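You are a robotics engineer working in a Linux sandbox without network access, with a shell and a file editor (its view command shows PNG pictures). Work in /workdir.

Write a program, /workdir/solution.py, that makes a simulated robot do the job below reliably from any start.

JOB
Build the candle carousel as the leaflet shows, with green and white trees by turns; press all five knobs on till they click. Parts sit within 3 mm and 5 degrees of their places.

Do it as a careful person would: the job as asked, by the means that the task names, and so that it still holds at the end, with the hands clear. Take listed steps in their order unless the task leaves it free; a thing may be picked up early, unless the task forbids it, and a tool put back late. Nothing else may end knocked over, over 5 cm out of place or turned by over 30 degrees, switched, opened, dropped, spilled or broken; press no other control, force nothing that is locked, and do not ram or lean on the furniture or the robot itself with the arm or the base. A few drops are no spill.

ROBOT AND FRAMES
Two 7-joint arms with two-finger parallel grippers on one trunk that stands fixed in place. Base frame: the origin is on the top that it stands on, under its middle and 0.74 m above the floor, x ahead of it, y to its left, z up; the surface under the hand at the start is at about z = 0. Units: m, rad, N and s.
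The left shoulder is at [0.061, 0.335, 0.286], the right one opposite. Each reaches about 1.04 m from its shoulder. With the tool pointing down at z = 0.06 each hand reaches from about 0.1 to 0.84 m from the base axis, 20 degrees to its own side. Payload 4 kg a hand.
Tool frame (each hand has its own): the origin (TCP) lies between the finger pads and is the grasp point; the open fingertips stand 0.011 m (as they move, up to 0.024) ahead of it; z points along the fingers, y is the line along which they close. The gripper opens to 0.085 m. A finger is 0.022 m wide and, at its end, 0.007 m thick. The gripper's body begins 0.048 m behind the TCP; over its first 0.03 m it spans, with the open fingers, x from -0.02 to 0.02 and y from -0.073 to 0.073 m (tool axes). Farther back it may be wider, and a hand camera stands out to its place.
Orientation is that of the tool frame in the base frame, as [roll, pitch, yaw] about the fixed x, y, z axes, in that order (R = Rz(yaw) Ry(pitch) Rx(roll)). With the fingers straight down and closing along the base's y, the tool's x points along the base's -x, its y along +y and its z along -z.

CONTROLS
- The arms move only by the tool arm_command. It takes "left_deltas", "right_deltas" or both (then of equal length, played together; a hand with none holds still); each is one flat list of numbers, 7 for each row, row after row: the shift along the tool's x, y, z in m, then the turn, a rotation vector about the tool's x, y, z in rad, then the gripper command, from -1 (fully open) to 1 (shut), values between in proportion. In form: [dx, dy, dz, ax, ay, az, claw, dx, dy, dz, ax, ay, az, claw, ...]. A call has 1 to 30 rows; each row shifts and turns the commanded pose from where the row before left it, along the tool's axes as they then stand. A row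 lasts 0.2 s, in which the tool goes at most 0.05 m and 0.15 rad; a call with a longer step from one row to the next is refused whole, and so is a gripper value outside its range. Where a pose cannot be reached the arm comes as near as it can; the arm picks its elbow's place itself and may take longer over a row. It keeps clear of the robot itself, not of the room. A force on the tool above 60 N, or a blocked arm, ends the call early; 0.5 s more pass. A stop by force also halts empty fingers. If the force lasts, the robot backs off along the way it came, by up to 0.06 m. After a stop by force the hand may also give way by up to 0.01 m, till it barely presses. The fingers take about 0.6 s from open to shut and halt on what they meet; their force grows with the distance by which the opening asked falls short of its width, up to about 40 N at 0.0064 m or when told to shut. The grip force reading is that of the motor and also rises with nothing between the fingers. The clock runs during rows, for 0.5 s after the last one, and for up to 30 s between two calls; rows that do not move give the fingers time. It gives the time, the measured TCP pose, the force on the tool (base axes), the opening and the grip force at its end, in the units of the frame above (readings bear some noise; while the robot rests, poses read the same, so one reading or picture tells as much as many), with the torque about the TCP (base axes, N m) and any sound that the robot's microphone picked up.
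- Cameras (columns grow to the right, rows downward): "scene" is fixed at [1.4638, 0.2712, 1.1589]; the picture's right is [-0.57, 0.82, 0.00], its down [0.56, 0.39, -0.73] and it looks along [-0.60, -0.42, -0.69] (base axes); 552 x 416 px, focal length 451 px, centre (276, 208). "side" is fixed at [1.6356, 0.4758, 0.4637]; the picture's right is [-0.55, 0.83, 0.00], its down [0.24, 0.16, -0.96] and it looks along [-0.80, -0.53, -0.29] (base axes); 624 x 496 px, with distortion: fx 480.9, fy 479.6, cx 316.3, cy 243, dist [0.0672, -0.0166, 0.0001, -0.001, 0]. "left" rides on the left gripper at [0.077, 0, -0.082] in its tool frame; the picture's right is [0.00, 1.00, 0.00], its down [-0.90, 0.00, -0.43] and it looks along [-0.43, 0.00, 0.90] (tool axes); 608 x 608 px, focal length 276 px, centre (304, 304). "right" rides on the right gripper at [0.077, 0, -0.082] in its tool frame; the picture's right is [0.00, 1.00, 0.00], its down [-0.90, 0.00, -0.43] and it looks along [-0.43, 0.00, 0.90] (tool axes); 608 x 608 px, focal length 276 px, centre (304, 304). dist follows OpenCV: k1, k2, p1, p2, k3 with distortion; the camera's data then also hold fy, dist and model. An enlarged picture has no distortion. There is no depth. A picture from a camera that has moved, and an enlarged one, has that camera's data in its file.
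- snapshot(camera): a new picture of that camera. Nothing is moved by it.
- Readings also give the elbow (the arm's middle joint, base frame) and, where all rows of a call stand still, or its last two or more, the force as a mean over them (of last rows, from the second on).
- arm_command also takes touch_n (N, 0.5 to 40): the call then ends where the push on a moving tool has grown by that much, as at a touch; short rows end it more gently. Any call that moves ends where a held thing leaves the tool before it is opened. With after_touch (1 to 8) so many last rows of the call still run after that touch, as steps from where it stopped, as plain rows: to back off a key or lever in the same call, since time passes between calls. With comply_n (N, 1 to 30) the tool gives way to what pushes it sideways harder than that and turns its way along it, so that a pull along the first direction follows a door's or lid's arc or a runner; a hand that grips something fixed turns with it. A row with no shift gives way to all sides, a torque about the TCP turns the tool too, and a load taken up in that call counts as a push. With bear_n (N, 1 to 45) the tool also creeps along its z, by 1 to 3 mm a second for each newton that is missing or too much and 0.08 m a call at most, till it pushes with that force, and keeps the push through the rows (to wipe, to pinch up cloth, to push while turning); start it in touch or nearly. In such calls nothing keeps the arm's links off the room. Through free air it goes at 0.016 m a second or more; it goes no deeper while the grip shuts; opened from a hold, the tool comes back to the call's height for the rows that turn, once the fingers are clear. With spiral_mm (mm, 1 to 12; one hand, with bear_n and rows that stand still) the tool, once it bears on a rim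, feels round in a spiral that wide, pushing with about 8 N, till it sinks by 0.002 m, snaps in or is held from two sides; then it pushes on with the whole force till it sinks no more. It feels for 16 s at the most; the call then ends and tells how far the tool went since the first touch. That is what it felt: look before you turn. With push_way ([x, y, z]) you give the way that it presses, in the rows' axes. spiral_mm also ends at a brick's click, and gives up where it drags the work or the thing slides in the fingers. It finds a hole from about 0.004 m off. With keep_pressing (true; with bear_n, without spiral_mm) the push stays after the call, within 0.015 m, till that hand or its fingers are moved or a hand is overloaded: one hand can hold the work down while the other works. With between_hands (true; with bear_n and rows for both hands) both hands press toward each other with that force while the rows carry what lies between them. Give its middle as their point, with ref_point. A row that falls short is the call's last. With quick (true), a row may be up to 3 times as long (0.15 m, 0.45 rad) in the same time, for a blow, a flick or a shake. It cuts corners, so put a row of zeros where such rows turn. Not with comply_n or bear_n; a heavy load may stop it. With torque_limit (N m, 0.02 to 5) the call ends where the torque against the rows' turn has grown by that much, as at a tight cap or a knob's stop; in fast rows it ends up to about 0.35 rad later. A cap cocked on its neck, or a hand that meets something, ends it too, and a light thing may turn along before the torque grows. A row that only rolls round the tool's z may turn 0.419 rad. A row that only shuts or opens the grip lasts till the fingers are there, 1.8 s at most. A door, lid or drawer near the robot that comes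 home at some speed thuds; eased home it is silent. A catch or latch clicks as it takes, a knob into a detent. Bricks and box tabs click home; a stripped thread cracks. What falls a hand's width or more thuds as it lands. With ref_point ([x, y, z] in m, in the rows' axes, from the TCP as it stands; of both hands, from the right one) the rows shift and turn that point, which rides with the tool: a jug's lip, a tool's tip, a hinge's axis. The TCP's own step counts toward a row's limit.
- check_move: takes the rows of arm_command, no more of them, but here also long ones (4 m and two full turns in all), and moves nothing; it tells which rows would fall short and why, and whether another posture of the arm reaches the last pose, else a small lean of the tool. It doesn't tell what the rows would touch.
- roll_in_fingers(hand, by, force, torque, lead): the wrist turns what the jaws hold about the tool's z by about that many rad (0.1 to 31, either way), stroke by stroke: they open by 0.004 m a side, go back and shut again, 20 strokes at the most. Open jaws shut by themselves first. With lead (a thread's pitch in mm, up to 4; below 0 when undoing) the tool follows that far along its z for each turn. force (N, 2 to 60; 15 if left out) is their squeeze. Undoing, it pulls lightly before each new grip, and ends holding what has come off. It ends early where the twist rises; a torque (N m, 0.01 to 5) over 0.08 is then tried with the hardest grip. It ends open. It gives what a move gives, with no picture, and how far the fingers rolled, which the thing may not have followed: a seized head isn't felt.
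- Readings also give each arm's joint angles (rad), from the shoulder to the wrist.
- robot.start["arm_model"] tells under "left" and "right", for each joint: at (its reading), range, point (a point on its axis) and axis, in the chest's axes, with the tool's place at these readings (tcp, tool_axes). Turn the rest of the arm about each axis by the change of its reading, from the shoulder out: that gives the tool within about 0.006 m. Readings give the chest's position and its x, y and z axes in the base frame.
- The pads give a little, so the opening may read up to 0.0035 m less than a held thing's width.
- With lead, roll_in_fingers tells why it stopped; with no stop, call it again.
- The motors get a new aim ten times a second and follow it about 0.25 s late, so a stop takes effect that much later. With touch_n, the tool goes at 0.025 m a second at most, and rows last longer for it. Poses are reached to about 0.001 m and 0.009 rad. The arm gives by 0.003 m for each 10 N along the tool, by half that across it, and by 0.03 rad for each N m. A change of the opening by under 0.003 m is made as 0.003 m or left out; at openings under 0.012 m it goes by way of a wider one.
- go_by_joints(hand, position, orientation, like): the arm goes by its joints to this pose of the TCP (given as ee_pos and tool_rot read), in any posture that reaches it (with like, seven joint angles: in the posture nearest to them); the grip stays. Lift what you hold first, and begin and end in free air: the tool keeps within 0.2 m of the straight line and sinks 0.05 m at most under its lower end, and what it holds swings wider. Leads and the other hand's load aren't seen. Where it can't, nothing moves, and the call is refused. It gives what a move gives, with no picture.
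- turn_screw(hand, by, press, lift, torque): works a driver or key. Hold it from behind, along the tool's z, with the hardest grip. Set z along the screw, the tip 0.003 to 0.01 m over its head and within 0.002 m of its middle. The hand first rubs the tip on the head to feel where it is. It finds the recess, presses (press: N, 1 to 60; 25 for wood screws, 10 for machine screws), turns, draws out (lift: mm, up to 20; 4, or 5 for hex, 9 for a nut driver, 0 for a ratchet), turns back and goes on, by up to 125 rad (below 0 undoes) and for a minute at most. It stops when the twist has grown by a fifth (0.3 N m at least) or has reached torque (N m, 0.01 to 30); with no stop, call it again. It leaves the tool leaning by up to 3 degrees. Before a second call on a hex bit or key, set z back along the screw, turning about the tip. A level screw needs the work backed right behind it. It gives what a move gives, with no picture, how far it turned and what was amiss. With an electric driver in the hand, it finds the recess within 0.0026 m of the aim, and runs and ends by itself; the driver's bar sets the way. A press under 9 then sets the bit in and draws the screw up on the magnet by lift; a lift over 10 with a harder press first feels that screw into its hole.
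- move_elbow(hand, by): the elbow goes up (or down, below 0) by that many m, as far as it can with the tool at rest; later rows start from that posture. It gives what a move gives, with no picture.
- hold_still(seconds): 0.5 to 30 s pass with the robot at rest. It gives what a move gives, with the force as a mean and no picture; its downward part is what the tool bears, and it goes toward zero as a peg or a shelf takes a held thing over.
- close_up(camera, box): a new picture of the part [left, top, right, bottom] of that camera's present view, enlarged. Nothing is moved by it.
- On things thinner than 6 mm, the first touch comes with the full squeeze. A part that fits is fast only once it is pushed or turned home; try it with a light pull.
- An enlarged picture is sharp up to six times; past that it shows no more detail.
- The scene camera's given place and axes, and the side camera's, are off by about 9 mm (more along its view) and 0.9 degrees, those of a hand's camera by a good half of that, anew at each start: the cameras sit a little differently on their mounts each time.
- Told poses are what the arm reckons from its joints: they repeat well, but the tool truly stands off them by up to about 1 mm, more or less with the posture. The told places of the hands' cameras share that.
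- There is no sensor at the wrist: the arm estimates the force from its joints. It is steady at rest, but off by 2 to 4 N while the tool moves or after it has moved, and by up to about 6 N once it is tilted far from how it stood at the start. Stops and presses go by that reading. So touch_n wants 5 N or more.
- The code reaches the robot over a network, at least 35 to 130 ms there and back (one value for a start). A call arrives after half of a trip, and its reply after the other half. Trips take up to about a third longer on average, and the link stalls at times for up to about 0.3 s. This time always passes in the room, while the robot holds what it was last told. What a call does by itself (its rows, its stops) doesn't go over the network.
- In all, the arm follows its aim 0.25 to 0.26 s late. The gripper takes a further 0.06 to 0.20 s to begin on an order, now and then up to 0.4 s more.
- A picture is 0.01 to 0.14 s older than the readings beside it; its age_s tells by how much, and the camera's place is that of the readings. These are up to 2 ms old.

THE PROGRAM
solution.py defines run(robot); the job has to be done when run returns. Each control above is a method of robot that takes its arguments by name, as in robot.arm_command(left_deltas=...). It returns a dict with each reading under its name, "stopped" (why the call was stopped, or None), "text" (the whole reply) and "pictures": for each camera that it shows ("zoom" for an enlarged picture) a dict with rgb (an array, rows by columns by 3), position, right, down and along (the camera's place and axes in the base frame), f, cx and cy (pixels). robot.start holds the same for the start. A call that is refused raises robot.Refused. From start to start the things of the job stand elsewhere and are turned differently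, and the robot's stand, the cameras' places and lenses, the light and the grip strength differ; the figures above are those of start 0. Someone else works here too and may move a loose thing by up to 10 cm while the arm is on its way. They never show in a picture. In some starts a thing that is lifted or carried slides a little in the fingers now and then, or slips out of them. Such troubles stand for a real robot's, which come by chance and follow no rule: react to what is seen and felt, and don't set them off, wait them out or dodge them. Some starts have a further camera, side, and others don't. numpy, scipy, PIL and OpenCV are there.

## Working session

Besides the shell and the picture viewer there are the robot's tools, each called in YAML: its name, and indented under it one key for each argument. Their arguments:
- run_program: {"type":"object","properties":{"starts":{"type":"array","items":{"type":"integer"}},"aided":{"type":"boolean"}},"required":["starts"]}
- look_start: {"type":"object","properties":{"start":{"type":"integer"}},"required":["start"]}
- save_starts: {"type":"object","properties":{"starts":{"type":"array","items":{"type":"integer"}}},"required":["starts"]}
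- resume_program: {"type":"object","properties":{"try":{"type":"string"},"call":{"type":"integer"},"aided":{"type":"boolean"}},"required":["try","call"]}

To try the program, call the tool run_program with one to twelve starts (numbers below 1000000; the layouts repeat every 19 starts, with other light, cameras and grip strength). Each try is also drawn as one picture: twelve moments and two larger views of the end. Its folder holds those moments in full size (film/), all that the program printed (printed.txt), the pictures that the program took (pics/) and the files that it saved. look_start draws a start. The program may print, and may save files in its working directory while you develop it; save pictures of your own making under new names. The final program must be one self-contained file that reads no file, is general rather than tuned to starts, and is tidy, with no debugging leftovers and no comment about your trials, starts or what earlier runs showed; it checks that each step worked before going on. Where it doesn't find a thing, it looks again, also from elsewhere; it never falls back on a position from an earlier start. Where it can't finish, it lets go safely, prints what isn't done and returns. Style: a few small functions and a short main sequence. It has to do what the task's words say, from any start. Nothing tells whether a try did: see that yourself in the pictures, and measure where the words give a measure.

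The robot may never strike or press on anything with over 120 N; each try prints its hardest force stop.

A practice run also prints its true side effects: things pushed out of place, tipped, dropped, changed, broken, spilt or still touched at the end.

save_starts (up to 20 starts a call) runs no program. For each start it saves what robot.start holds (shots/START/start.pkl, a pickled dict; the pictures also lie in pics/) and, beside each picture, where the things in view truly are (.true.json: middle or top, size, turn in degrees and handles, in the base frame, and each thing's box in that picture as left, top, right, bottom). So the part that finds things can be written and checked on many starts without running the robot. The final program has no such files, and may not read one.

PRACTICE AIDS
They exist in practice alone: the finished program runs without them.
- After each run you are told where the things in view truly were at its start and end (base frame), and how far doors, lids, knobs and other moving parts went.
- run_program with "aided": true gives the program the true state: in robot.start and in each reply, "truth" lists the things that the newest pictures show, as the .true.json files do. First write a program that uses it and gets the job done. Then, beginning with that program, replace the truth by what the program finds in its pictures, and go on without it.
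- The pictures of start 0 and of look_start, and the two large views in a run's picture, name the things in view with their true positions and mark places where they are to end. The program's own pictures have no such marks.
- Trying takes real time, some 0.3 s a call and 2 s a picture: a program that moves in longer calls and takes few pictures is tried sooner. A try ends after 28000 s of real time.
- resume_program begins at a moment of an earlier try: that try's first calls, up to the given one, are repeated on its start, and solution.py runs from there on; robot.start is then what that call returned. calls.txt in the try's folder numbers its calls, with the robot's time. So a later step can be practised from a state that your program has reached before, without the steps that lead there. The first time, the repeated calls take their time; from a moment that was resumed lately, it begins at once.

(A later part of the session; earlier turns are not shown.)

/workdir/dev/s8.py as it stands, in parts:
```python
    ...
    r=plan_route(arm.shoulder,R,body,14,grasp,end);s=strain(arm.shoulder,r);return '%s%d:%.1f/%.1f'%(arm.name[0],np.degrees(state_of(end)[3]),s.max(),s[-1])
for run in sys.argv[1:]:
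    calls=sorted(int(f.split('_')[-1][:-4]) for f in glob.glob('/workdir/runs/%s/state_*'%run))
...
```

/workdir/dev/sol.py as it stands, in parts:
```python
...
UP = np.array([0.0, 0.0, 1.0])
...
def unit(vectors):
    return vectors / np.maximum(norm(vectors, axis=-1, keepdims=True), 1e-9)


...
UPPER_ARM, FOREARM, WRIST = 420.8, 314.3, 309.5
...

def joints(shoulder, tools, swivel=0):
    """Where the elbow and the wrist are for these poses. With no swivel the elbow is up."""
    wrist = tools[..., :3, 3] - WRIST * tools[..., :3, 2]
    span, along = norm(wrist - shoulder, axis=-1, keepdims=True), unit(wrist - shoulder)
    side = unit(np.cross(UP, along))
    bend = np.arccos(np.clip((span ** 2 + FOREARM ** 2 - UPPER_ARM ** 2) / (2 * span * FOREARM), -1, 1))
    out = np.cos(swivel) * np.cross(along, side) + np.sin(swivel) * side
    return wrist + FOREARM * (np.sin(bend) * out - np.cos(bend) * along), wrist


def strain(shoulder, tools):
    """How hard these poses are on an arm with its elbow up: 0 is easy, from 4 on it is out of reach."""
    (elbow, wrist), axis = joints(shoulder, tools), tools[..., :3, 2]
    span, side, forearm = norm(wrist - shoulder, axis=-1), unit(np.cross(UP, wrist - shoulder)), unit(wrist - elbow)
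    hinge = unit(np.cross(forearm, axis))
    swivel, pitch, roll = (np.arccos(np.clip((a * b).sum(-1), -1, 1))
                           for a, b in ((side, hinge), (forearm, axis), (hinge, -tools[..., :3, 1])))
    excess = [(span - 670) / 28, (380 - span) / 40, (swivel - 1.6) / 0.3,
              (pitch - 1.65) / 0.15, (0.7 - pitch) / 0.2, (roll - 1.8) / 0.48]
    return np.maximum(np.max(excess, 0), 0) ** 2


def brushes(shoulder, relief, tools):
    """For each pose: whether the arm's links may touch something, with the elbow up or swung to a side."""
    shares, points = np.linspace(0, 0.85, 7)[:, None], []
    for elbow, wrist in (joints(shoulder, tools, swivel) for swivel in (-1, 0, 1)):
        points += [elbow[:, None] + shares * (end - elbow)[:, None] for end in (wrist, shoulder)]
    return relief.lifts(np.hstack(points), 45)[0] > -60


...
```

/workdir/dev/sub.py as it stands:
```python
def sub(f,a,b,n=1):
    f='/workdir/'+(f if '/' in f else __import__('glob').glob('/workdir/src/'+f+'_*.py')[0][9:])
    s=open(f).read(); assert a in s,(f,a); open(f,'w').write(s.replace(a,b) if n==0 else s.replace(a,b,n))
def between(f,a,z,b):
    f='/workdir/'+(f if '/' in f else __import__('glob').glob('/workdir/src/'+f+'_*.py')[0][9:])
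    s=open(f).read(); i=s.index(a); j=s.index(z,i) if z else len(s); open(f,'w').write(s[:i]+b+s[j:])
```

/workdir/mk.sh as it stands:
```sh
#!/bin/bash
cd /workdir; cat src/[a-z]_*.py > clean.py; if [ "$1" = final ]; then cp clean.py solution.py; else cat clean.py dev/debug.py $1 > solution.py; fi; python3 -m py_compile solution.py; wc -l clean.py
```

```bash
cd /workdir; PYTHONPATH=dev python3 - <<'EOF'
from sub import *
between('d','def joints(','def strain(','''def joints(shoulder, tools, swivel=0.0, give=0.0):
    """Where the elbow and the wrist are for these poses.

    The elbow is up, but for a swivel and for the share by which it gives way to a hand that points aside."""
    axis = tools[..., :3, 2]
    wrist = tools[..., :3, 3] - WRIST * axis
    span, along = norm(wrist - shoulder, axis=-1, keepdims=True), unit(wrist - shoulder)
    side = unit(np.cross(UP, along))
    above = np.cross(along, side)
    swivel += give * np.arctan2(*(-(axis * way).sum(-1, keepdims=True) for way in (side, above)))
    bend = np.arccos(np.clip((span ** 2 + FOREARM ** 2 - UPPER_ARM ** 2) / (2 * span * FOREARM), -1, 1))
    out = np.cos(swivel) * above + np.sin(swivel) * side
    return wrist + FOREARM * (np.sin(bend) * out - np.cos(bend) * along), wrist


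''')
sub('d','joints(shoulder, tools, swivel) for swivel in (-1, 0, 1))','joints(shoulder, tools, swivel, 0.6) for swivel in (-0.9, 0, 0.9))')
EOF
cd dev; (python3 s8.py 022_start22 022_start25 & python3 s8.py 022_start36 022_start33; wait); sed 's/^for run in/sol.brushes=lambda s,r,t:np.zeros(len(t),bool)\nfor run in/' s8.py > s8b.py; echo nobrush; (python3 s8b.py 022_start22 022_start25 & python3 s8b.py 022_start36 022_start33; wait)
```

```text
022_start36 [564.91  61.79] [643.14 420.37] l-99:2.5/2.4(1s) l-99:3.7/2.4(1s) l-99:2.4/2.4(1s) l-99:2.4/2.4(1s) l-99:2.4/2.4(1s) l-99:2.4/2.4(1s) S111,l-99:2.4/2.4(12s) l-99:2.9/2.4(1s) l-99:2.4/2.4(1s) l-99:2.4/2.4(1s) l-99:2.4/2.4(1s) l-99:2.4/2.4(1s)
022_start22 [563.22  72.71] [608.83 453.22] l-98:2.7/2.5(1s) l-98:3.8/2.5(1s) l-98:2.5/2.5(1s) l-98:2.5/2.5(1s) l-98:2.5/2.5(1s) l-98:2.5/2.5(1s) S111,l-98:2.5/2.5(12s) S111,l-98:2.5/2.5(12s) l-98:2.5/2.5(1s) l-98:2.5/2.5(1s) l-98:2.5/2.5(1s) l-98:2.5/2.5(1s)
022_start33 [548.08  58.85] [661.47 412.47] S111,l-111:1.9/1.9(12s) l-111:2.8/1.9(1s) l-111:3.2/1.9(1s) l-111:1.9/1.9(1s) l-111:1.9/1.9(1s) l-111:1.9/1.9(1s) S111,l-111:1.9/1.9(12s) l-111:2.3/1.9(1s) l-111:1.9/1.9(1s) l-111:1.9/1.9(1s) l-111:1.9/1.9(1s) S111,l-111:1.9/1.9(13s)
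022_start25 [623.37  25.57] [726.72 355.77] S111,l-96:1.7/1.7(12s) S111,l-96:1.7/1.7(13s) S111,l-96:1.7/1.7(13s) l-96:1.8/1.7(1s) l-96:1.7/1.7(1s) l-96:1.8/1.7(1s) S111,l-96:1.7/1.7(13s) l-96:1.7/1.7(1s) l-96:1.7/1.7(1s) l-96:1.7/1.7(1s) S111,l-96:1.7/1.7(15s) S111,l-96:1.7/1.7(14s)
nobrush
022_start36 [564.91  61.79] [643.14 420.37] l50:1.7/1.7(1s) l50:1.7/1.7(1s) l50:1.7/1.7(1s) l50:1.7/1.7(1s) l50:1.7/1.7(1s) l50:1.7/1.7(1s) S111,l50:1.7/1.7(9s) l50:3.0/1.7(1s) l50:1.7/1.7(1s) l50:1.8/1.7(1s) l50:1.8/1.7(1s) l50:1.7/1.7(1s)
022_start22 [563.22  72.71] [608.83 453.22] l51:1.8/1.8(1s) l51:1.8/1.8(1s) l51:1.8/1.8(1s) l51:1.8/1.8(1s) l51:1.8/1.8(1s) l51:1.8/1.8(1s) S111,l51:1.8/1.8(9s) S111,l51:1.8/1.8(9s) l51:1.8/1.8(1s) l51:1.8/1.8(1s) l51:1.8/1.8(1s) l51:1.8/1.8(1s)
022_start33 [548.08  58.85] [661.47 412.47] l-111:3.7/1.9(1s) l-111:2.8/1.9(1s) l-111:3.2/1.9(1s) l-111:1.9/1.9(1s) l-111:1.9/1.9(1s) l-111:1.9/1.9(1s) S111,l-111:1.9/1.9(9s) l-111:2.3/1.9(1s) l-111:1.9/1.9(1s) l-111:1.9/1.9(1s) l-111:1.9/1.9(1s) l-111:1.9/1.9(1s)
022_start25 [623.37  25.57] [726.72 355.77] S111,l38:1.6/1.6(9s) S111,l38:1.6/1.6(9s) S111,l38:1.8/1.6(9s) l38:1.6/1.6(1s) l38:1.6/1.6(1s) l38:1.6/1.6(1s) S111,l38:1.8/1.6(9s) l38:2.1/1.6(1s) l38:1.7/1.6(1s) l38:2.6/1.6(1s) S111,l38:1.6/1.6(10s) S111,l38:3.0/1.6(9s)
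```

```bash
cd /workdir; ./mk.sh; cat > ev <<'EOF'
#!/bin/bash
# ev RUN START : events
L=/workdir/runs/$1_start$2/log.txt
echo "== $2: snaps $(grep -c "'snap" $L) leant $(grep -c leant $L) elbow $(grep -c ELBOW $L) minez $(grep -o 'ez [0-9]*' $L | cut -c4- | sort -n | head -1) $(tail -1 $L | cut -d. -f1)"
grep -E "PRINT|Trace|Error|FORCED|POSE|heard" $L | grep -v "'snap'" | sed -E "s/.*\{'heard': (.*)\}.*/heard \1/; s/ moved \[[^]]*\]//; s/ tint [0-9.]*//; s/ yaw [-0-9.]*//g; s/\.0\b//g; s/, / /g; s/  */ /g" | awk '/POSE/{k=$0; sub(/v[0-9]+/,"",k); if(k==p) next; p=k} {print}' | cut -c1-${3:-150}
EOF
```

```text
1360 clean.py
```

run_program:
  starts: [19,22,25,33,36,20,21,23,24,29,31,35]
  aided: true

```text
start 19: the program ran to its end; ended at 1144 s after 601 calls; force stops 0; side effects: none; picture: runs/025_start19/film.png
truly, at the start (base frame, m): carousel base middle [0.624, -0.03, 0.017], turned 93.0 degrees; carousel turntable middle [0.545, 0.173, 0.084], turned 0.0 degrees; wooden tree middle [0.607, -0.405, 0.033], turned 0.0 degrees; carousel pillar middle [0.54, -0.405, 0.063], turned 0.0 degrees; carousel candle middle [0.74, -0.405, 0.015], turned 0.0 degrees; wooden tree middle [0.577, -0.275, 0.033], turned -51.0 degrees; carousel pillar middle [0.54, -0.338, 0.063], turned 0.0 degrees; carousel candle middle [0.74, -0.338, 0.015], turned 0.0 degrees; wooden tree middle [0.595, -0.341, 0.033], turned 171.0 degrees; carousel pillar middle [0.54, -0.272, 0.063], turned 0.0 degrees; carousel candle middle [0.74, -0.272, 0.015], turned 0.0 degrees; wooden tree middle [0.636, -0.246, 0.033], turned -103.0 degrees; carousel pillar middle [0.54, -0.205, 0.063], turned 0.0 degrees; carousel candle middle [0.74, -0.205, 0.015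], turned 0.0 degrees; carousel roof middle [0.554, 0.327, 0.016], turned 90.0 degrees; carousel fan middle [0.69, 0.21, 0.018], turned 0.0 degrees
truly, at the end (base frame, m): carousel base middle [0.624, -0.03, 0.017], turned 93.0 degrees; carousel turntable middle [0.623, -0.03, 0.097], turned -177.0 degrees; wooden tree middle [0.625, -0.064, 0.053], turned -132.0 degrees; carousel pillar middle [0.671, -0.072, 0.073], turned 124.0 degrees; carousel candle middle [0.629, -0.108, 0.025], turned 173.0 degrees; wooden tree middle [0.59, -0.032, 0.053], turned 118.0 degrees; carousel pillar middle [0.582, -0.077, 0.073], turned 3.0 degrees; carousel candle middle [0.546, -0.036, 0.025], turned 58.0 degrees; wooden tree middle [0.621, 0.002, 0.053], turned -96.0 degrees; carousel pillar middle [0.577, 0.012, 0.073], turned 4.0 degrees; carousel candle middle [0.619, 0.048, 0.025], turned -162.0 degrees; wooden tree middle [0.657, -0.029, 0.053], turned 177.0 degrees; carousel pillar middle [0.666, 0.017, 0.073], turned -72.0 degrees; carousel candle middle [0.702, -0.026, 0.025], turned -10.0 degrees; carousel roof middle [0.623, -0.031, 0.123], turned 3.0 degrees; carousel fan middle [0.623, -0.031, 0.154], turned -93.0 degrees

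start 22: the program ran to its end; ended at 1113 s after 591 calls; force stops 0; side effects: none; picture: runs/025_start22/film.png
truly, at the start (base frame, m): carousel base middle [0.563, 0.072, 0.017], turned 82.0 degrees; carousel turntable middle [0.495, 0.273, 0.084], turned 0.0 degrees; wooden tree middle [0.557, -0.305, 0.033], turned 0.0 degrees; carousel pillar middle [0.49, -0.305, 0.063], turned 0.0 degrees; carousel candle middle [0.69, -0.305, 0.015], turned 0.0 degrees; wooden tree middle [0.552, -0.15, 0.033], turned 149.0 degrees; carousel pillar middle [0.49, -0.238, 0.063], turned 0.0 degrees; carousel candle middle [0.69, -0.238, 0.015], turned 0.0 degrees; wooden tree middle [0.545, -0.214, 0.033], turned 33.0 degrees; carousel pillar middle [0.49, -0.172, 0.063], turned 0.0 degrees; carousel candle middle [0.69, -0.172, 0.015], turned 0.0 degrees; wooden tree middle [0.557, -0.105, 0.033], turned 0.0 degrees; carousel pillar middle [0.49, -0.105, 0.063], turned 0.0 degrees; carousel candle middle [0.69, -0.105, 0.015], turned 0.0 degrees; carousel roof middle [0.504, 0.427, 0.016], turned 90.0 degrees; carousel fan middle [0.64, 0.31, 0.018], turned 0.0 degrees
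truly, at the end (base frame, m): carousel base middle [0.563, 0.072, 0.017], turned 82.0 degrees; carousel turntable middle [0.563, 0.072, 0.097], turned 82.0 degrees; wooden tree middle [0.559, 0.04, 0.053], turned -141.0 degrees; carousel pillar middle [0.614, 0.11, 0.073], turned 128.0 degrees; carousel candle middle [0.641, 0.061, 0.025], turned -12.0 degrees; wooden tree middle [0.531, 0.077, 0.053], turned -41.0 degrees; carousel pillar middle [0.602, 0.021, 0.073], turned 7.0 degrees; carousel candle middle [0.553, -0.005, 0.025], turned -164.0 degrees; wooden tree middle [0.568, 0.104, 0.053], turned 128.0 degrees; carousel pillar middle [0.513, 0.034, 0.073], turned 83.0 degrees; carousel candle middle [0.486, 0.083, 0.025], turned 88.0 degrees; wooden tree middle [0.596, 0.067, 0.053], turned -84.0 degrees; carousel pillar middle [0.526, 0.122, 0.073], turned 143.0 degrees; carousel candle middle [0.574, 0.15, 0.025], turned 90.0 degrees; carousel roof middle [0.563, 0.072, 0.123], turned -8.0 degrees; carousel fan middle [0.563, 0.072, 0.154], turned -98.0 degrees

start 25: the program ran to its end; ended at 1399 s after 712 calls; force stops 0; side effects: none; picture: runs/025_start25/film.png
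truly, at the start (base frame, m): carousel base middle [0.623, 0.026, 0.017], turned 90.0 degrees; carousel turntable middle [0.545, 0.224, 0.084], turned -2.0 degrees; wooden tree middle [0.602, -0.356, 0.033], turned -1.0 degrees; carousel pillar middle [0.535, -0.355, 0.063], turned -1.0 degrees; carousel candle middle [0.735, -0.357, 0.015], turned -1.0 degrees; wooden tree middle [0.603, -0.222, 0.033], turned -1.0 degrees; carousel pillar middle [0.536, -0.288, 0.063], turned -1.0 degrees; carousel candle middle [0.736, -0.29, 0.015], turned -1.0 degrees; wooden tree middle [0.591, -0.304, 0.033], turned 131.0 degrees; carousel pillar middle [0.537, -0.221, 0.063], turned -1.0 degrees; carousel candle middle [0.737, -0.224, 0.015], turned -1.0 degrees; wooden tree middle [0.579, -0.173, 0.033], turned -116.0 degrees; carousel pillar middle [0.537, -0.155, 0.063], turned -1.0 degrees; carousel candle middle [0.738, -0.157, 0.015], turned -1.0 degrees; carousel roof middle [0.56, 0.378, 0.016], turned 88.0 degrees; carousel fan middle [0.692, 0.256, 0.018], turned -2.0 degrees
truly, at the end (base frame, m): carousel base middle [0.623, 0.026, 0.017], turned 90.0 degrees; carousel turntable middle [0.623, 0.026, 0.097], turned 90.0 degrees; wooden tree middle [0.622, -0.006, 0.053], turned -134.0 degrees; carousel pillar middle [0.668, -0.019, 0.073], turned -76.0 degrees; carousel candle middle [0.622, -0.052, 0.025], turned 166.0 degrees; wooden tree middle [0.59, 0.026, 0.053], turned -105.0 degrees; carousel pillar middle [0.579, -0.019, 0.073], turned -1.0 degrees; carousel candle middle [0.545, 0.026, 0.025], turned 38.0 degrees; wooden tree middle [0.623, 0.059, 0.053], turned 175.0 degrees; carousel pillar middle [0.579, 0.071, 0.073], turned -1.0 degrees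; carousel candle middle [0.623, 0.104, 0.025], turned 78.0 degrees; wooden tree middle [0.656, 0.026, 0.053], turned 168.0 degrees; carousel pillar middle [0.668, 0.07, 0.073], turned -61.0 degrees; carousel candle middle [0.701, 0.026, 0.025], turned -18.0 degrees; carousel roof middle [0.623, 0.026, 0.123], turned 0.0 degrees; carousel fan middle [0.623, 0.026, 0.154], turned 39.0 degrees
no top knob lies so that it can be put in place

start 33: the program ran to its end; ended at 1381 s after 695 calls; force stops 0; side effects: none; picture: runs/025_start33/film.png
truly, at the start (base frame, m): carousel base middle [0.549, 0.06, 0.017], turned 89.0 degrees; carousel turntable middle [0.495, 0.273, 0.084], turned 0.0 degrees; wooden tree middle [0.557, -0.305, 0.033], turned 0.0 degrees; carousel pillar middle [0.49, -0.305, 0.063], turned 0.0 degrees; carousel candle middle [0.69, -0.305, 0.015], turned 0.0 degrees; wooden tree middle [0.557, -0.172, 0.033], turned 0.0 degrees; carousel pillar middle [0.49, -0.238, 0.063], turned 0.0 degrees; carousel candle middle [0.69, -0.238, 0.015], turned 0.0 degrees; wooden tree middle [0.532, -0.214, 0.033], turned -45.0 degrees; carousel pillar middle [0.49, -0.172, 0.063], turned 0.0 degrees; carousel candle middle [0.69, -0.172, 0.015], turned 0.0 degrees; wooden tree middle [0.582, -0.116, 0.033], turned -6.0 degrees; carousel pillar middle [0.49, -0.105, 0.063], turned 0.0 degrees; carousel candle middle [0.69, -0.105, 0.015], turned 0.0 degrees; carousel roof middle [0.504, 0.427, 0.016], turned 90.0 degrees; carousel fan middle [0.64, 0.31, 0.018], turned 0.0 degrees
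truly, at the end (base frame, m): carousel base middle [0.549, 0.06, 0.017], turned 89.0 degrees; carousel turntable middle [0.549, 0.06, 0.097], turned 87.0 degrees; wooden tree middle [0.547, 0.027, 0.053], turned -123.0 degrees; carousel pillar middle [0.595, 0.104, 0.073], turned 90.0 degrees; carousel candle middle [0.627, 0.058, 0.025], turned 3.0 degrees; wooden tree middle [0.516, 0.062, 0.053], turned 176.0 degrees; carousel pillar middle [0.593, 0.015, 0.073], turned 89.0 degrees; carousel candle middle [0.548, -0.018, 0.025], turned -140.0 degrees; wooden tree middle [0.551, 0.093, 0.053], turned 14.0 degrees; carousel pillar middle [0.504, 0.016, 0.073], turned 90.0 degrees; carousel candle middle [0.471, 0.062, 0.025], turned 82.0 degrees; wooden tree middle [0.582, 0.058, 0.053], turned -85.0 degrees; carousel pillar middle [0.505, 0.105, 0.073], turned 89.0 degrees; carousel candle middle [0.551, 0.138, 0.025], turned -28.0 degrees; carousel roof middle [0.549, 0.06, 0.123], turned 89.0 degrees; carousel fan middle [0.549, 0.06, 0.154], turned -91.0 degrees
no top knob lies so that it can be put in place

start 36: the program ran to its end; ended at 1321 s after 682 calls; force stops 0; side effects: none; picture: runs/025_start36/film.png
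truly, at the start (base frame, m): carousel base middle [0.565, 0.062, 0.017], turned 96.0 degrees; carousel turntable middle [0.495, 0.273, 0.084], turned 0.0 degrees; wooden tree middle [0.557, -0.305, 0.033], turned 0.0 degrees; carousel pillar middle [0.49, -0.305, 0.063], turned 0.0 degrees; carousel candle middle [0.69, -0.305, 0.015], turned 0.0 degrees; wooden tree middle [0.557, -0.172, 0.033], turned 0.0 degrees; carousel pillar middle [0.49, -0.238, 0.063], turned 0.0 degrees; carousel candle middle [0.69, -0.238, 0.015], turned 0.0 degrees; wooden tree middle [0.567, -0.214, 0.033], turned 74.0 degrees; carousel pillar middle [0.49, -0.172, 0.063], turned 0.0 degrees; carousel candle middle [0.69, -0.172, 0.015], turned 0.0 degrees; wooden tree middle [0.526, -0.121, 0.033], turned -166.0 degrees; carousel pillar middle [0.49, -0.105, 0.063], turned 0.0 degrees; carousel candle middle [0.69, -0.105, 0.015], turned 0.0 degrees; carousel roof middle [0.504, 0.427, 0.016], turned 90.0 degrees; carousel fan middle [0.64, 0.31, 0.018], turned 0.0 degrees
truly, at the end (base frame, m): carousel base middle [0.565, 0.062, 0.017], turned 96.0 degrees; carousel turntable middle [0.565, 0.062, 0.097], turned -175.0 degrees; wooden tree middle [0.532, 0.059, 0.053], turned 141.0 degrees; carousel pillar middle [0.614, 0.022, 0.073], turned -68.0 degrees; carousel candle middle [0.574, -0.016, 0.025], turned -77.0 degrees; wooden tree middle [0.568, 0.029, 0.053], turned -84.0 degrees; carousel pillar middle [0.526, 0.013, 0.073], turned 7.0 degrees; carousel candle middle [0.488, 0.052, 0.025], turned 75.0 degrees; wooden tree middle [0.597, 0.065, 0.053], turned 124.0 degrees; carousel pillar middle [0.516, 0.101, 0.073], turned 7.0 degrees; carousel candle middle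 [0.557, 0.14, 0.025], turned 104.0 degrees; wooden tree middle [0.561, 0.095, 0.053], turned -56.0 degrees; carousel pillar middle [0.605, 0.111, 0.073], turned -53.0 degrees; carousel candle middle [0.643, 0.07, 0.025], turned 1.0 degrees; carousel roof middle [0.565, 0.061, 0.123], turned 6.0 degrees; carousel fan middle [0.565, 0.062, 0.154], turned -29.0 degrees
no top knob lies so that it can be put in place

start 20: the program ran to its end; ended at 1512 s after 757 calls; force stops 0; side effects: none; picture: runs/025_start20/film.png
truly, at the start (base frame, m): carousel base middle [0.557, 0.081, 0.017], turned 95.0 degrees; carousel turntable middle [0.495, 0.273, 0.084], turned 0.0 degrees; wooden tree middle [0.557, -0.305, 0.033], turned 0.0 degrees; carousel pillar middle [0.49, -0.305, 0.063], turned 0.0 degrees; carousel candle middle [0.69, -0.305, 0.015], turned 0.0 degrees; wooden tree middle [0.537, -0.195, 0.033], turned 160.0 degrees; carousel pillar middle [0.49, -0.238, 0.063], turned 0.0 degrees; carousel candle middle [0.69, -0.238, 0.015], turned 0.0 degrees; wooden tree middle [0.557, -0.238, 0.033], turned 0.0 degrees; carousel pillar middle [0.49, -0.172, 0.063], turned 0.0 degrees; carousel candle middle [0.69, -0.172, 0.015], turned 0.0 degrees; wooden tree middle [0.557, -0.105, 0.033], turned 0.0 degrees; carousel pillar middle [0.49, -0.105, 0.063], turned 0.0 degrees; carousel candle middle [0.69, -0.105, 0.015], turned 0.0 degrees; carousel roof middle [0.504, 0.427, 0.016], turned 90.0 degrees; carousel fan middle [0.64, 0.31, 0.018], turned 0.0 degrees
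truly, at the end (base frame, m): carousel base middle [0.557, 0.081, 0.017], turned 95.0 degrees; carousel turntable middle [0.557, 0.081, 0.097], turned -176.0 degrees; wooden tree middle [0.524, 0.079, 0.053], turned 127.0 degrees; carousel pillar middle [0.606, 0.04, 0.073], turned -71.0 degrees; carousel candle middle [0.563, 0.003, 0.025], turned -78.0 degrees; wooden tree middle [0.559, 0.048, 0.053], turned 75.0 degrees; carousel pillar middle [0.517, 0.033, 0.073], turned 5.0 degrees; carousel candle middle [0.479, 0.074, 0.025], turned 102.0 degrees; wooden tree middle [0.589, 0.083, 0.053], turned 50.0 degrees; carousel pillar middle [0.509, 0.122, 0.073], turned 21.0 degrees; carousel candle middle [0.55, 0.159, 0.025], turned 60.0 degrees; wooden tree middle [0.554, 0.114, 0.053], turned 34.0 degrees; carousel pillar middle [0.598, 0.129, 0.073], turned -55.0 degrees; carousel candle middle [0.635, 0.087, 0.025], turned 5.0 degrees; carousel roof middle [0.557, 0.081, 0.123], turned 94.0 degrees; carousel fan middle [0.557, 0.081, 0.154], turned 4.0 degrees
the knob is not where it was
the top knob slipped out of the fingers

start 21: the program ran to its end; ended at 1173 s after 597 calls; force stops 0; side effects: none; picture: runs/025_start21/film.png
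truly, at the start (base frame, m): carousel base middle [0.609, 0.055, 0.017], turned 90.0 degrees; carousel turntable middle [0.545, 0.273, 0.084], turned 0.0 degrees; wooden tree middle [0.607, -0.305, 0.033], turned 0.0 degrees; carousel pillar middle [0.54, -0.305, 0.063], turned 0.0 degrees; carousel candle middle [0.74, -0.305, 0.015], turned 0.0 degrees; wooden tree middle [0.607, -0.172, 0.033], turned 0.0 degrees; carousel pillar middle [0.54, -0.238, 0.063], turned 0.0 degrees; carousel candle middle [0.74, -0.238, 0.015], turned 0.0 degrees; wooden tree middle [0.579, -0.25, 0.033], turned -129.0 degrees; carousel pillar middle [0.54, -0.172, 0.063], turned 0.0 degrees; carousel candle middle [0.74, -0.172, 0.015], turned 0.0 degrees; wooden tree middle [0.607, -0.105, 0.033], turned 0.0 degrees; carousel pillar middle [0.54, -0.105, 0.063], turned 0.0 degrees; carousel candle middle [0.74, -0.105, 0.015], turned 0.0 degrees; carousel roof middle [0.554, 0.427, 0.016], turned 90.0 degrees; carousel fan middle [0.69, 0.31, 0.018], turned 0.0 degrees
truly, at the end (base frame, m): carousel base middle [0.609, 0.055, 0.017], turned 90.0 degrees; carousel turntable middle [0.609, 0.055, 0.097], turned 179.0 degrees; wooden tree middle [0.576, 0.056, 0.053], turned 134.0 degrees; carousel pillar middle [0.654, 0.01, 0.073], turned -76.0 degrees; carousel candle middle [0.609, -0.023, 0.025], turned 8.0 degrees; wooden tree middle [0.608, 0.023, 0.053], turned -151.0 degrees; carousel pillar middle [0.565, 0.011, 0.073], turned 0.0 degrees; carousel candle middle [0.686, 0.055, 0.025], turned 8.0 degrees; wooden tree middle [0.641, 0.055, 0.053], turned -173.0 degrees; carousel pillar middle [0.564, 0.1, 0.073], turned 15.0 degrees; carousel candle middle [0.53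, 0.055, 0.025], turned -98.0 degrees; wooden tree middle [0.609, 0.088, 0.053], turned 28.0 degrees; carousel pillar middle [0.654, 0.1, 0.073], turned -60.0 degrees; carousel candle middle [0.609, 0.133, 0.025], turned -56.0 degrees; carousel roof middle [0.609, 0.054, 0.123], turned 0.0 degrees; carousel fan middle [0.609, 0.055, 0.154], turned 0.0 degrees

start 23: the program ran to its end; ended at 1435 s after 750 calls; force stops 0; side effects: none; picture: runs/025_start23/film.png
truly, at the start (base frame, m): carousel base middle [0.625, 0.004, 0.017], turned 95.0 degrees; carousel turntable middle [0.545, 0.223, 0.084], turned 0.0 degrees; wooden tree middle [0.607, -0.364, 0.033], turned 2.0 degrees; carousel pillar middle [0.54, -0.367, 0.063], turned 2.0 degrees; carousel candle middle [0.74, -0.358, 0.015], turned 2.0 degrees; wooden tree middle [0.568, -0.236, 0.033], turned 2.0 degrees; carousel pillar middle [0.537, -0.3, 0.063], turned 2.0 degrees; carousel candle middle [0.737, -0.292, 0.015], turned 2.0 degrees; wooden tree middle [0.604, -0.298, 0.033], turned 2.0 degrees; carousel pillar middle [0.535, -0.234, 0.063], turned 2.0 degrees; carousel candle middle [0.734, -0.225, 0.015], turned 2.0 degrees; wooden tree middle [0.624, -0.197, 0.033], turned -15.0 degrees; carousel pillar middle [0.532, -0.167, 0.063], turned 2.0 degrees; carousel candle middle [0.732, -0.159, 0.015], turned 2.0 degrees; carousel roof middle [0.554, 0.377, 0.016], turned 90.0 degrees; carousel fan middle [0.69, 0.26, 0.018], turned 0.0 degrees
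truly, at the end (base frame, m): carousel base middle [0.625, 0.004, 0.017], turned 95.0 degrees; carousel turntable middle [0.625, 0.004, 0.097], turned 95.0 degrees; wooden tree middle [0.628, -0.028, 0.053], turned -128.0 degrees; carousel pillar middle [0.673, -0.037, 0.073], turned -37.0 degrees; carousel candle middle [0.632, -0.073, 0.025], turned 176.0 degrees; wooden tree middle [0.592, 0.002, 0.053], turned 172.0 degrees; carousel pillar middle [0.585, -0.044, 0.073], turned 6.0 degrees; carousel candle middle [0.548, -0.002, 0.025], turned 46.0 degrees; wooden tree middle [0.622, 0.037, 0.053], turned 96.0 degrees; carousel pillar middle [0.578, 0.045, 0.073], turned -52.0 degrees; carousel candle middle [0.619, 0.082, 0.025], turned 79.0 degrees; wooden tree middle [0.658, 0.007, 0.053], turned -115.0 degrees; carousel pillar middle [0.666, 0.052, 0.073], turned -68.0 degrees; carousel candle middle [0.703, 0.01, 0.025], turned -3.0 degrees; carousel roof middle [0.625, 0.004, 0.123], turned -175.0 degrees; carousel fan middle [0.625, 0.004, 0.154], turned -86.0 degrees
no top knob lies so that it can be put in place

start 24: the program ran to its end; ended at 1153 s after 594 calls; force stops 0; side effects: none; picture: runs/025_start24/film.png
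truly, at the start (base frame, m): carousel base middle [0.619, -0.019, 0.017], turned -89.0 degrees; carousel turntable middle [0.545, 0.173, 0.084], turned 0.0 degrees; wooden tree middle [0.585, -0.412, 0.033], turned -3.0 degrees; carousel pillar middle [0.518, -0.408, 0.063], turned -3.0 degrees; carousel candle middle [0.718, -0.42, 0.015], turned -3.0 degrees; wooden tree middle [0.579, -0.269, 0.033], turned 166.0 degrees; carousel pillar middle [0.522, -0.341, 0.063], turned -3.0 degrees; carousel candle middle [0.722, -0.354, 0.015], turned -3.0 degrees; wooden tree middle [0.591, -0.319, 0.033], turned -139.0 degrees; carousel pillar middle [0.526, -0.275, 0.063], turned -3.0 degrees; carousel candle middle [0.726, -0.287, 0.015], turned -3.0 degrees; wooden tree middle [0.607, -0.198, 0.033], turned 122.0 degrees; carousel pillar middle [0.53, -0.208, 0.063], turned -3.0 degrees; carousel candle middle [0.73, -0.22, 0.015], turned -3.0 degrees; carousel roof middle [0.554, 0.327, 0.016], turned 90.0 degrees; carousel fan middle [0.69, 0.21, 0.018], turned 0.0 degrees
truly, at the end (base frame, m): carousel base middle [0.619, -0.019, 0.017], turned -89.0 degrees; carousel turntable middle [0.619, -0.019, 0.097], turned 91.0 degrees; wooden tree middle [0.619, -0.052, 0.053], turned -122.0 degrees; carousel pillar middle [0.665, -0.063, 0.073], turned -78.0 degrees; carousel candle middle [0.62, -0.097, 0.025], turned -170.0 degrees; wooden tree middle [0.585, -0.02, 0.053], turned -28.0 degrees; carousel pillar middle [0.576, -0.065, 0.073], turned -3.0 degrees; carousel candle middle [0.542, -0.021, 0.025], turned 77.0 degrees; wooden tree middle [0.618, 0.013, 0.053], turned -3.0 degrees; carousel pillar middle [0.574, 0.024, 0.073], turned -3.0 degrees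; carousel candle middle [0.619, 0.059, 0.025], turned 25.0 degrees; wooden tree middle [0.651, -0.019, 0.053], turned -178.0 degrees; carousel pillar middle [0.664, 0.026, 0.073], turned -79.0 degrees; carousel candle middle [0.698, -0.019, 0.025], turned -2.0 degrees; carousel roof middle [0.619, -0.02, 0.123], turned 1.0 degrees; carousel fan middle [0.619, -0.02, 0.154], turned -90.0 degrees

start 29: the program ran to its end; ended at 1205 s after 631 calls; force stops 0; side effects: none; picture: runs/025_start29/film.png
truly, at the start (base frame, m): carousel base middle [0.539, 0.0, 0.017], turned 89.0 degrees; carousel turntable middle [0.495, 0.223, 0.084], turned 0.0 degrees; wooden tree middle [0.557, -0.355, 0.033], turned 0.0 degrees; carousel pillar middle [0.49, -0.355, 0.063], turned 0.0 degrees; carousel candle middle [0.69, -0.355, 0.015], turned 0.0 degrees; wooden tree middle [0.58, -0.187, 0.033], turned -179.0 degrees; carousel pillar middle [0.49, -0.288, 0.063], turned 0.0 degrees; carousel candle middle [0.69, -0.288, 0.015], turned 0.0 degrees; wooden tree middle [0.555, -0.251, 0.033], turned -90.0 degrees; carousel pillar middle [0.49, -0.222, 0.063], turned 0.0 degrees; carousel candle middle [0.69, -0.222, 0.015], turned 0.0 degrees; wooden tree middle [0.579, -0.143, 0.033], turned 44.0 degrees; carousel pillar middle [0.49, -0.155, 0.063], turned 0.0 degrees; carousel candle middle [0.69, -0.155, 0.015], turned 0.0 degrees; carousel roof middle [0.504, 0.377, 0.016], turned 90.0 degrees; carousel fan middle [0.64, 0.26, 0.018], turned 0.0 degrees
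truly, at the end (base frame, m): carousel base middle [0.539, 0.0, 0.017], turned 89.0 degrees; carousel turntable middle [0.538, 0.0, 0.097], turned -179.0 degrees; wooden tree middle [0.505, 0.0, 0.053], turned 136.0 degrees; carousel pillar middle [0.583, -0.045, 0.073], turned -1.0 degrees; carousel candle middle [0.538, -0.078, 0.025], turned -87.0 degrees; wooden tree middle [0.539, -0.033, 0.053], turned 91.0 degrees; carousel pillar middle [0.494, -0.044, 0.073], turned -1.0 degrees; carousel candle middle [0.46, 0.002, 0.025], turned 91.0 degrees; wooden tree middle [0.571, 0.001, 0.053], turned -118.0 degrees; carousel pillar middle [0.495, 0.045, 0.073], turned -1.0 degrees; carousel candle middle [0.54, 0.079, 0.025], turned 31.0 degrees; wooden tree middle [0.537, 0.033, 0.053], turned -120.0 degrees; carousel pillar middle [0.584, 0.044, 0.073], turned 105.0 degrees; carousel candle middle [0.617, -0.001, 0.025], turned -3.0 degrees; carousel roof middle [0.538, 0.0, 0.123], turned 0.0 degrees; carousel fan middle [0.539, 0.0, 0.154], turned -36.0 degrees

start 31: the program ran to its end; ended at 1332 s after 670 calls; force stops 0; side effects: none; picture: runs/025_start31/film.png
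truly, at the start (base frame, m): carousel base middle [0.523, 0.025, 0.017], turned 93.0 degrees; carousel turntable middle [0.445, 0.223, 0.084], turned 0.0 degrees; wooden tree middle [0.505, -0.354, 0.033], turned 5.0 degrees; carousel pillar middle [0.438, -0.36, 0.063], turned 5.0 degrees; carousel candle middle [0.637, -0.342, 0.015], turned 5.0 degrees; wooden tree middle [0.493, -0.221, 0.033], turned 5.0 degrees; carousel pillar middle [0.432, -0.293, 0.063], turned 5.0 degrees; carousel candle middle [0.631, -0.275, 0.015], turned 5.0 degrees; wooden tree middle [0.499, -0.287, 0.033], turned 5.0 degrees; carousel pillar middle [0.426, -0.227, 0.063], turned 5.0 degrees; carousel candle middle [0.625, -0.209, 0.015], turned 5.0 degrees; wooden tree middle [0.511, -0.177, 0.033], turned 42.0 degrees; carousel pillar middle [0.42, -0.161, 0.063], turned 5.0 degrees; carousel candle middle [0.619, -0.143, 0.015], turned 5.0 degrees; carousel roof middle [0.454, 0.377, 0.016], turned 90.0 degrees; carousel fan middle [0.59, 0.26, 0.018], turned 0.0 degrees
truly, at the end (base frame, m): carousel base middle [0.523, 0.025, 0.017], turned 93.0 degrees; carousel turntable middle [0.523, 0.025, 0.097], turned -177.0 degrees; wooden tree middle [0.524, -0.009, 0.053], turned -127.0 degrees; carousel pillar middle [0.57, -0.018, 0.073], turned 9.0 degrees; carousel candle middle [0.527, -0.053, 0.025], turned -78.0 degrees; wooden tree middle [0.489, 0.024, 0.053], turned 173.0 degrees; carousel pillar middle [0.481, -0.022, 0.073], turned 9.0 degrees; carousel candle middle [0.445, 0.021, 0.025], turned 176.0 degrees; wooden tree middle [0.521, 0.058, 0.053], turned 112.0 degrees; carousel pillar middle [0.477, 0.067, 0.073], turned 9.0 degrees; carousel candle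 middle [0.52, 0.103, 0.025], turned 68.0 degrees; wooden tree middle [0.555, 0.026, 0.053], turned 15.0 degrees; carousel pillar middle [0.566, 0.071, 0.073], turned 39.0 degrees; carousel candle middle [0.601, 0.028, 0.025], turned 10.0 degrees; carousel roof middle [0.523, 0.024, 0.123], turned 93.0 degrees; carousel fan middle [0.523, 0.025, 0.154], turned 3.0 degrees
the roof is not where it was

start 35: the program ran to its end; ended at 1508 s after 790 calls; force stops 0; side effects: none; picture: runs/025_start35/film.png
truly, at the start (base frame, m): carousel base middle [0.566, 0.134, 0.017], turned 86.0 degrees; carousel turntable middle [0.495, 0.323, 0.084], turned 0.0 degrees; wooden tree middle [0.557, -0.255, 0.033], turned 0.0 degrees; carousel pillar middle [0.49, -0.255, 0.063], turned 0.0 degrees; carousel candle middle [0.69, -0.255, 0.015], turned 0.0 degrees; wooden tree middle [0.581, -0.107, 0.033], turned -110.0 degrees; carousel pillar middle [0.49, -0.188, 0.063], turned 0.0 degrees; carousel candle middle [0.69, -0.188, 0.015], turned 0.0 degrees; wooden tree middle [0.631, -0.214, 0.033], turned -43.0 degrees; carousel pillar middle [0.49, -0.122, 0.063], turned 0.0 degrees; carousel candle middle [0.69, -0.122, 0.015], turned 0.0 degrees; wooden tree middle [0.557, -0.055, 0.033], turned 0.0 degrees; carousel pillar middle [0.49, -0.055, 0.063], turned 0.0 degrees; carousel candle middle [0.69, -0.055, 0.015], turned 0.0 degrees; carousel roof middle [0.504, 0.477, 0.016], turned 90.0 degrees; carousel fan middle [0.64, 0.36, 0.018], turned 0.0 degrees
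truly, at the end (base frame, m): carousel base middle [0.566, 0.134, 0.017], turned 86.0 degrees; carousel turntable middle [0.566, 0.134, 0.097], turned 86.0 degrees; wooden tree middle [0.564, 0.101, 0.053], turned -138.0 degrees; carousel pillar middle [0.614, 0.176, 0.073], turned -34.0 degrees; carousel candle middle [0.643, 0.129, 0.025], turned -99.0 degrees; wooden tree middle [0.533, 0.136, 0.053], turned -39.0 degrees; carousel pillar middle [0.608, 0.088, 0.073], turned 130.0 degrees; carousel candle middle [0.562, 0.056, 0.025], turned -161.0 degrees; wooden tree middle [0.568, 0.167, 0.053], turned -16.0 degrees; carousel pillar middle [0.519, 0.093, 0.073], turned 87.0 degrees; carousel candle middle [0.489, 0.139, 0.025], turned 62.0 degrees; wooden tree middle [0.599, 0.132, 0.053], turned -93.0 degrees; carousel pillar middle [0.525, 0.181, 0.073], turned -78.0 degrees; carousel candle middle [0.572, 0.212, 0.025], turned -105.0 degrees; carousel roof middle [0.566, 0.135, 0.123], turned -4.0 degrees; carousel fan middle [0.566, 0.133, 0.154], turned -92.0 degrees
the right hand cannot get where it should
```

```bash
cd /workdir; for s in 19 22 25 33 36 20 21 23 24 29 31 35; do ./ev 025 $s 110; done
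```

```text
== 19: snaps 5 leant 0 elbow 1 minez 272 real 1889
 POSE 14s v019 top knob m 0.53 [707.5 318.1 18.3] tilt 112 dir -146 
== 22: snaps 5 leant 0 elbow 1 minez 239 real 1916
 POSE 17s v019 top knob m 0.56 [604 439.7 18.4] tilt 112.5 dir 77 
== 25: snaps 5 leant 0 elbow 1 minez 224 real 2358
 POSE 17s v019 top knob m 0.52 [730.1 369.6 17.8] tilt 112.4 dir -108 
 POSE 4s v090 top knob m 0.53 [690.8 312.2 17.5] tilt 113.1 dir -69 
PRINT no top knob lies so that it can be put in place
 POSE 4s v097 top knob m 0.58 [691 311.9 17.6] tilt 111.8 dir -69 
 POSE 3s v102 top knob m 0.51 [644.2 313.1 18.1] tilt 111.3 dir -71 
== 33: snaps 5 leant 0 elbow 1 minez 253 real 2204
 POSE 16s v027 top knob m 0.56 [676 415 18] tilt 111.8 dir -172 
 POSE 4s v096 top knob m 0.60 [597.9 422.9 17.9] tilt 112.3 dir -69 
PRINT no top knob lies so that it can be put in place
 POSE 4s v103 top knob m 0.53 [597.8 422.8 18.1] tilt 111.3 dir -68 
== 36: snaps 5 leant 0 elbow 1 minez 246 real 2217
 POSE 24s v019 top knob m 0.56 [642.4 434.6 18] tilt 112.1 dir -90 
 POSE 3s v088 top knob m 0.52 [604.5 391.4 17.7] tilt 111.7 dir -70 
PRINT no top knob lies so that it can be put in place
 POSE 4s v095 top knob m 0.42 [604.7 391.4 17.8] tilt 111.8 dir -70 
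 POSE 3s v100 top knob m 0.57 [555.6 404.3 17.9] tilt 111.9 dir -66 
== 20: snaps 5 leant 0 elbow 1 minez 322 real 2378
 POSE 24s v019 top knob m 0.50 [667 454.9 17.9] tilt 112.8 dir -173 
PRINT the knob is not where it was
 POSE 3s v087 knob m 0.56 [527.8 -277.9 5.4] tilt 0.9 dir -20 
PRINT the top knob slipped out of the fingers
 POSE 4s v106 top knob m 0.46 [667.4 442.5 17.7] tilt 112.3 dir 175 
 POSE 3s v111 top knob m 0.56 [613.2 393.5 18] tilt 111.9 dir -69 
== 21: snaps 5 leant 0 elbow 0 minez 393 real 1967
== 23: snaps 5 leant 0 elbow 1 minez 219 real 2400
 POSE 21s v019 top knob m 0.49 [665.8 358.6 17.6] tilt 112.3 dir -156 
 POSE 3s v096 top knob m 0.43 [603.7 388.7 17.1] tilt 111.7 dir -64 
PRINT no top knob lies so that it can be put in place
 POSE 4s v103 top knob m 0.44 [603.8 388.8 17.6] tilt 111.4 dir -66 
 POSE 3s v108 top knob m 0.46 [551.6 368.3 18.1] tilt 111.4 dir -68 
== 24: snaps 5 leant 0 elbow 1 minez 194 real 1977
 POSE 8s v019 top knob m 0.58 [692.1 324 18.1] tilt 111.5 dir 107 
== 29: snaps 5 leant 0 elbow 1 minez 271 real 2133
 POSE 24s v019 top knob m 0.59 [687 401.3 18.2] tilt 111.4 dir -178 
 POSE 3s v088 top knob m 0.58 [622.2 318.3 17.8] tilt 111.1 dir 70 
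== 31: snaps 5 leant 0 elbow 1 minez 246 real 2228
 POSE 12s v019 top knob m 0.47 [565.4 406.3 18] tilt 112 dir 161 
PRINT the roof is not where it was
 POSE 13s v071 roof m 0.81 [456.7 346.7 6] tilt 0 dir 69 TRUE err [-0.3 -0.3 -0] tilt 0
 POSE 3s v099 top knob m 0.58 [603.6 377.8 18.1] tilt 111.6 dir -70 
== 35: snaps 5 leant 0 elbow 1 minez 226 real 2471
 POSE 20s v027 top knob m 0.58 [609.9 485.3 17.9] tilt 111.7 dir 62 
 POSE 2s v074 candle m 0.45 [556.4 -76.6 5.4] tilt 0.3 dir 96 TRUE err [-0.6 -0.6 -1.1] tilt 0
PRINT the right hand cannot get where it should
 POSE 4s v096 knob m 0.21 [647.4 120.6 31] tilt 51.3 dir 42 
 POSE 4s v099 knob m 0.64 [614.4 176.2 120.5] tilt 0.3 dir 171 
```

```bash
cd /workdir; f() { sed 's/-0\.0\b/0/g; s/\.0\b//g; s/, / /g; s/  */ /g; s/; cmd[^{]*//' | cut -c1-${1:-300}; }; grep -B14 "PRINT the right" runs/025_start35/log.txt | f 260; grep -B12 "v072" runs/025_start35/log.txt | head -30 | f 200; for s in 25 33 36 23; do grep -B1 "PRINT no top" runs/025_start$s/log.txt | head -1| f;  grep -B4 "PRINT no top" runs/025_start$s/log.txt | grep POSE | head -1| f; done
```

```text
 r t1090 4 [609.8 170.5 174.8] [42.6 0 6.6] err [-6 -4.1 -6.2] F [-0.6 0.1 -0.3] w 0 q [0.8 1.3 0.5 0.1 -0.5 1.7 0] ez 410 by press
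 r t1091 1 [609.5 169.6 180.9] [42.5 0 6.7] err [-0.3 -0.9 -0.1] F [-0.6 -0.2 -0.7] w 0 q [0.7 1.3 0.5 0 -0.5 1.7 0] ez 408 by follow
 r t1091 1 [609.3 169.6 180.9] [42.5 0 6.7] err [-6.5 -5 -0.1] F [-0.6 -0.3 -0.4] w 0 q [0.7 1.3 0.5 0 -0.5 1.7 0] ez 408 by follow
 r t1093 4 [608.5 169.4 180.6] [42.6 0 6.5] err [-7.3 -5.2 -0.4] F [0 -0.8 0.9] w 0 q [0.8 1.3 0.5 0.1 -0.5 1.7 0] ez 412 by fly
 r t1094 15 {'touch_n': 28} [608.2 169.4 173] [42.5 -0.2 6.1] err [-7.6 -5.2 42] F [1.2 0.4 1.1] w 0 q [0.8 1.3 0.6 0 -0.6 1.7 0] ez 403 by bear
 r t1095 4 [607.9 168.7 173.5] [42.5 -0.1 6] err [-7.9 -5.9 -7.5] F [0.8 1.1 0.4] w 0 q [0.8 1.3 0.6 0 -0.6 1.7 0] ez 404 by press
 r t1096 1 [607.3 167.5 180.9] [42.5 -0.1 6.1] err [-0.6 -1.2 -0.1] F [-0.9 -1.3 0.4] w 0 q [0.7 1.3 0.6 0 -0.6 1.7 0] ez 408 by follow
 r t1097 1 [607.2 167.6 180.6] [42.5 -0.1 6.1] err [-8.6 -7 -0.4] F [-1 -1.5 0.4] w 0 q [0.7 1.3 0.6 0 -0.6 1.7 0] ez 408 by follow
 r t1098 4 [606.5 167 180.8] [42.5 -0.1 6] err [-9.3 -7.6 -0.2] F [1.7 -0.3 1] w 0 q [0.8 1.3 0.6 0 -0.6 1.7 0] ez 409 by fly
 r t1099 1 [606.4 167.1 180.5] [42.6 -0.1 6] err [-0.1 0.1 -0.5] F [-0.3 0.3 -0.1] w 0 q [0.8 1.3 0.6 0.1 -0.6 1.7 0] ez 414 by follow
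 r t1100 1 [606 166.8 180.6] [42.5 -0.1 5.9] err [-9.8 -7.8 -0.4] F [-0.1 -0.8 -0.5] w 0 q [0.8 1.3 0.6 0.1 -0.6 1.7 0] ez 414 by follow
 r t1102 15 [604.3 165.3 197.1] [42.5 -0.2 6.3] err [-1.7 -1.5 -192.9] F [0.4 0.6 -1.1] w 0 q [0.8 1.2 0.6 0 -0.6 1.8 0] ez 416 by rise
 r t1103 1 [604.2 165.4 197.3] [42.6 -0.2 6.3] err [-0.1 0.1 0.2] F [-0.6 0.5 -0.6] w 0 q [0.7 1.2 0.6 0 -0.6 1.8 0] ez 415 by follow
 r t1105 17 [579.9 189.1 195.8] [42.5 0 6.1] err [-35.9 14.5 13.3] F [1 -1.5 0.1] w 0 q [0.8 1.2 0.8 0 -0.8 1.8 0] ez 415 by follow
PRINT the right hand cannot get where it should
 r t835 1 [691.9 -186 40.2] [67.7 0.1 -5.1] err [0.2 0.1 0.3] F [-2.6 -0.6 1.1] w 38.2 q [0.4 1.1 0.4 0.9 -0.3 1.2 1.1] ez 466 by reach_around
 r t836 2 [690.9 -186.3 59.4] [67.7 0.1 -5.2] err [-1 -0.3 -0.3] F [-0.8 0.3 -0.7] w 38.2 q [0.4 1.1 0.4 0.9 -0.3 1.3 1.1] ez 474 by follow
 r t842 24 [561.3 56.6 79.8] [-93.6 0.2 -5.6] err [1.2 0.5 0.6] F [-0.6 -0.4 0.5] w 38.2 q [1 1.1 0.9 1.2 -0.9 1.2 -1.7] ez 486 by follow
 r t843 4 [560.9 55.8 79] [-93.6 -0.1 -5.3] err [0.8 -0.3 -0.2] F [-0.8 0.7 0.9] w 38.2 q [1 1.1 0.9 1.2 -0.9 1.3 -1.7] ez 484 by fly
v071 right by sight zoom 2.5 real 1330 MB 324
 held v071 candle m 0.62 tint 1.00 [560.6 57.8 44.5] tilt 0.3 dir 14 yaw -168.9 moved [-0.3 -0.1 -0.3] TRUE err [-0.3 -0.1 0] tilt 1 yaw -161
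 refit v071 base m 0.39 tint 0.00 [565.3 134.1 0] tilt 0 dir -124 yaw 86.3 moved [0.2 -1.9 0] TRUE err [-0.7 0.1 0] tilt 0 yaw 86
 r t845 3 [559.6 54.3 64] [-93 0.3 -5] err [-0.8 0.2 0.5] F [-1 0.1 1.8] w 38.2 q [1 1.1 0.9 1.2 -0.9 1.2 -1.7] ez 479 by insert
 r t846 2 [559.9 54.5 60.2] [-93.5 0.1 -5.7] err [-0.5 0.4 -0.3] F [-0.8 1.6 1.2] w 38.2 q [1 1.1 0.9 1.2 -0.9 1.2 -1.7] ez 479 by insert
 r t848 11 {'touch_n': 6} [560.7 54.1 50.1] [-93.4 0.3 -5.4] err [0.3 0 1.3] F [-3.2 -0.5 3.8] w 38.2 q [1 1.1 0.9 1.2 -0.9 1.2 -1.7] ez 474 by lower
 r t850 1 [560.6 54 49.9] [-93.4 0.4 -5.4] err [-0.1 -0.1 -0.2] F [-0.7 -0.8 0.8] w 48.2 q [1 1.1 0.9 1.2 -0.9 1.2 -1.7] ez 474 by back_off
 r t851 4 [561 53 63.2] [-93.4 0.4 -5.4] err [0.4 -1 -1.7] F [0.4 1 0.2] w 48.2 q [1 1.1 0.9 1.2 -0.9 1.2 -1.7] ez 481 by back_off
v072 right by confirm zoom 2.4 real 1348 MB 324
 refit v072 base m 0.47 tint 0.00 [564.9 133.7 0] tilt 0.1 dir -124 yaw 86.5 moved [-0.4 -0.4 0] TRUE err [-1.1 -0.3 0] tilt 0 yaw 86
 refit v072 candle m 0.64 tint 1.00 [560.7 56.5 14.9] tilt 0 dir -125 yaw -168.5 moved [0.6 0.7 0] TRUE err [-1.3 0.5 -1.6] tilt 0 yaw -161
CHOOSE top knob goal [623.3 25.7 166] tilt 0.1 dir -157 yaw 38.9 None 1.5s
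 POSE 4s v090 top knob m 0.53 tint 1.00 [690.8 312.2 17.5] tilt 113.1 dir -69 yaw 25.6 moved [0.1 0.6 -0.2] 
CHOOSE top knob goal [548.3 59.3 166] tilt 0 dir -66 yaw -90.4 None 1.0s
 POSE 4s v096 top knob m 0.60 tint 1.00 [597.9 422.9 17.9] tilt 112.3 dir -69 yaw -68.7 moved [-0.1 -0.4 0.4] 
CHOOSE top knob goal [565.1 61.7 166] tilt 0.1 dir -119 yaw 16.2 None 0.8s
 POSE 3s v088 top knob m 0.52 tint 1.00 [604.5 391.4 17.7] tilt 111.7 dir -70 yaw 25.2 moved [1.5 0.6 -0.4] 
CHOOSE top knob goal [625.9 4.1 166] tilt 0.1 dir -106 yaw -40.9 None 0.8s
 POSE 3s v096 top knob m 0.43 tint 1.00 [603.7 388.7 17.1] tilt 111.7 dir -64 yaw 37.6 moved [-1.1 -0.8 -0.4] 
```

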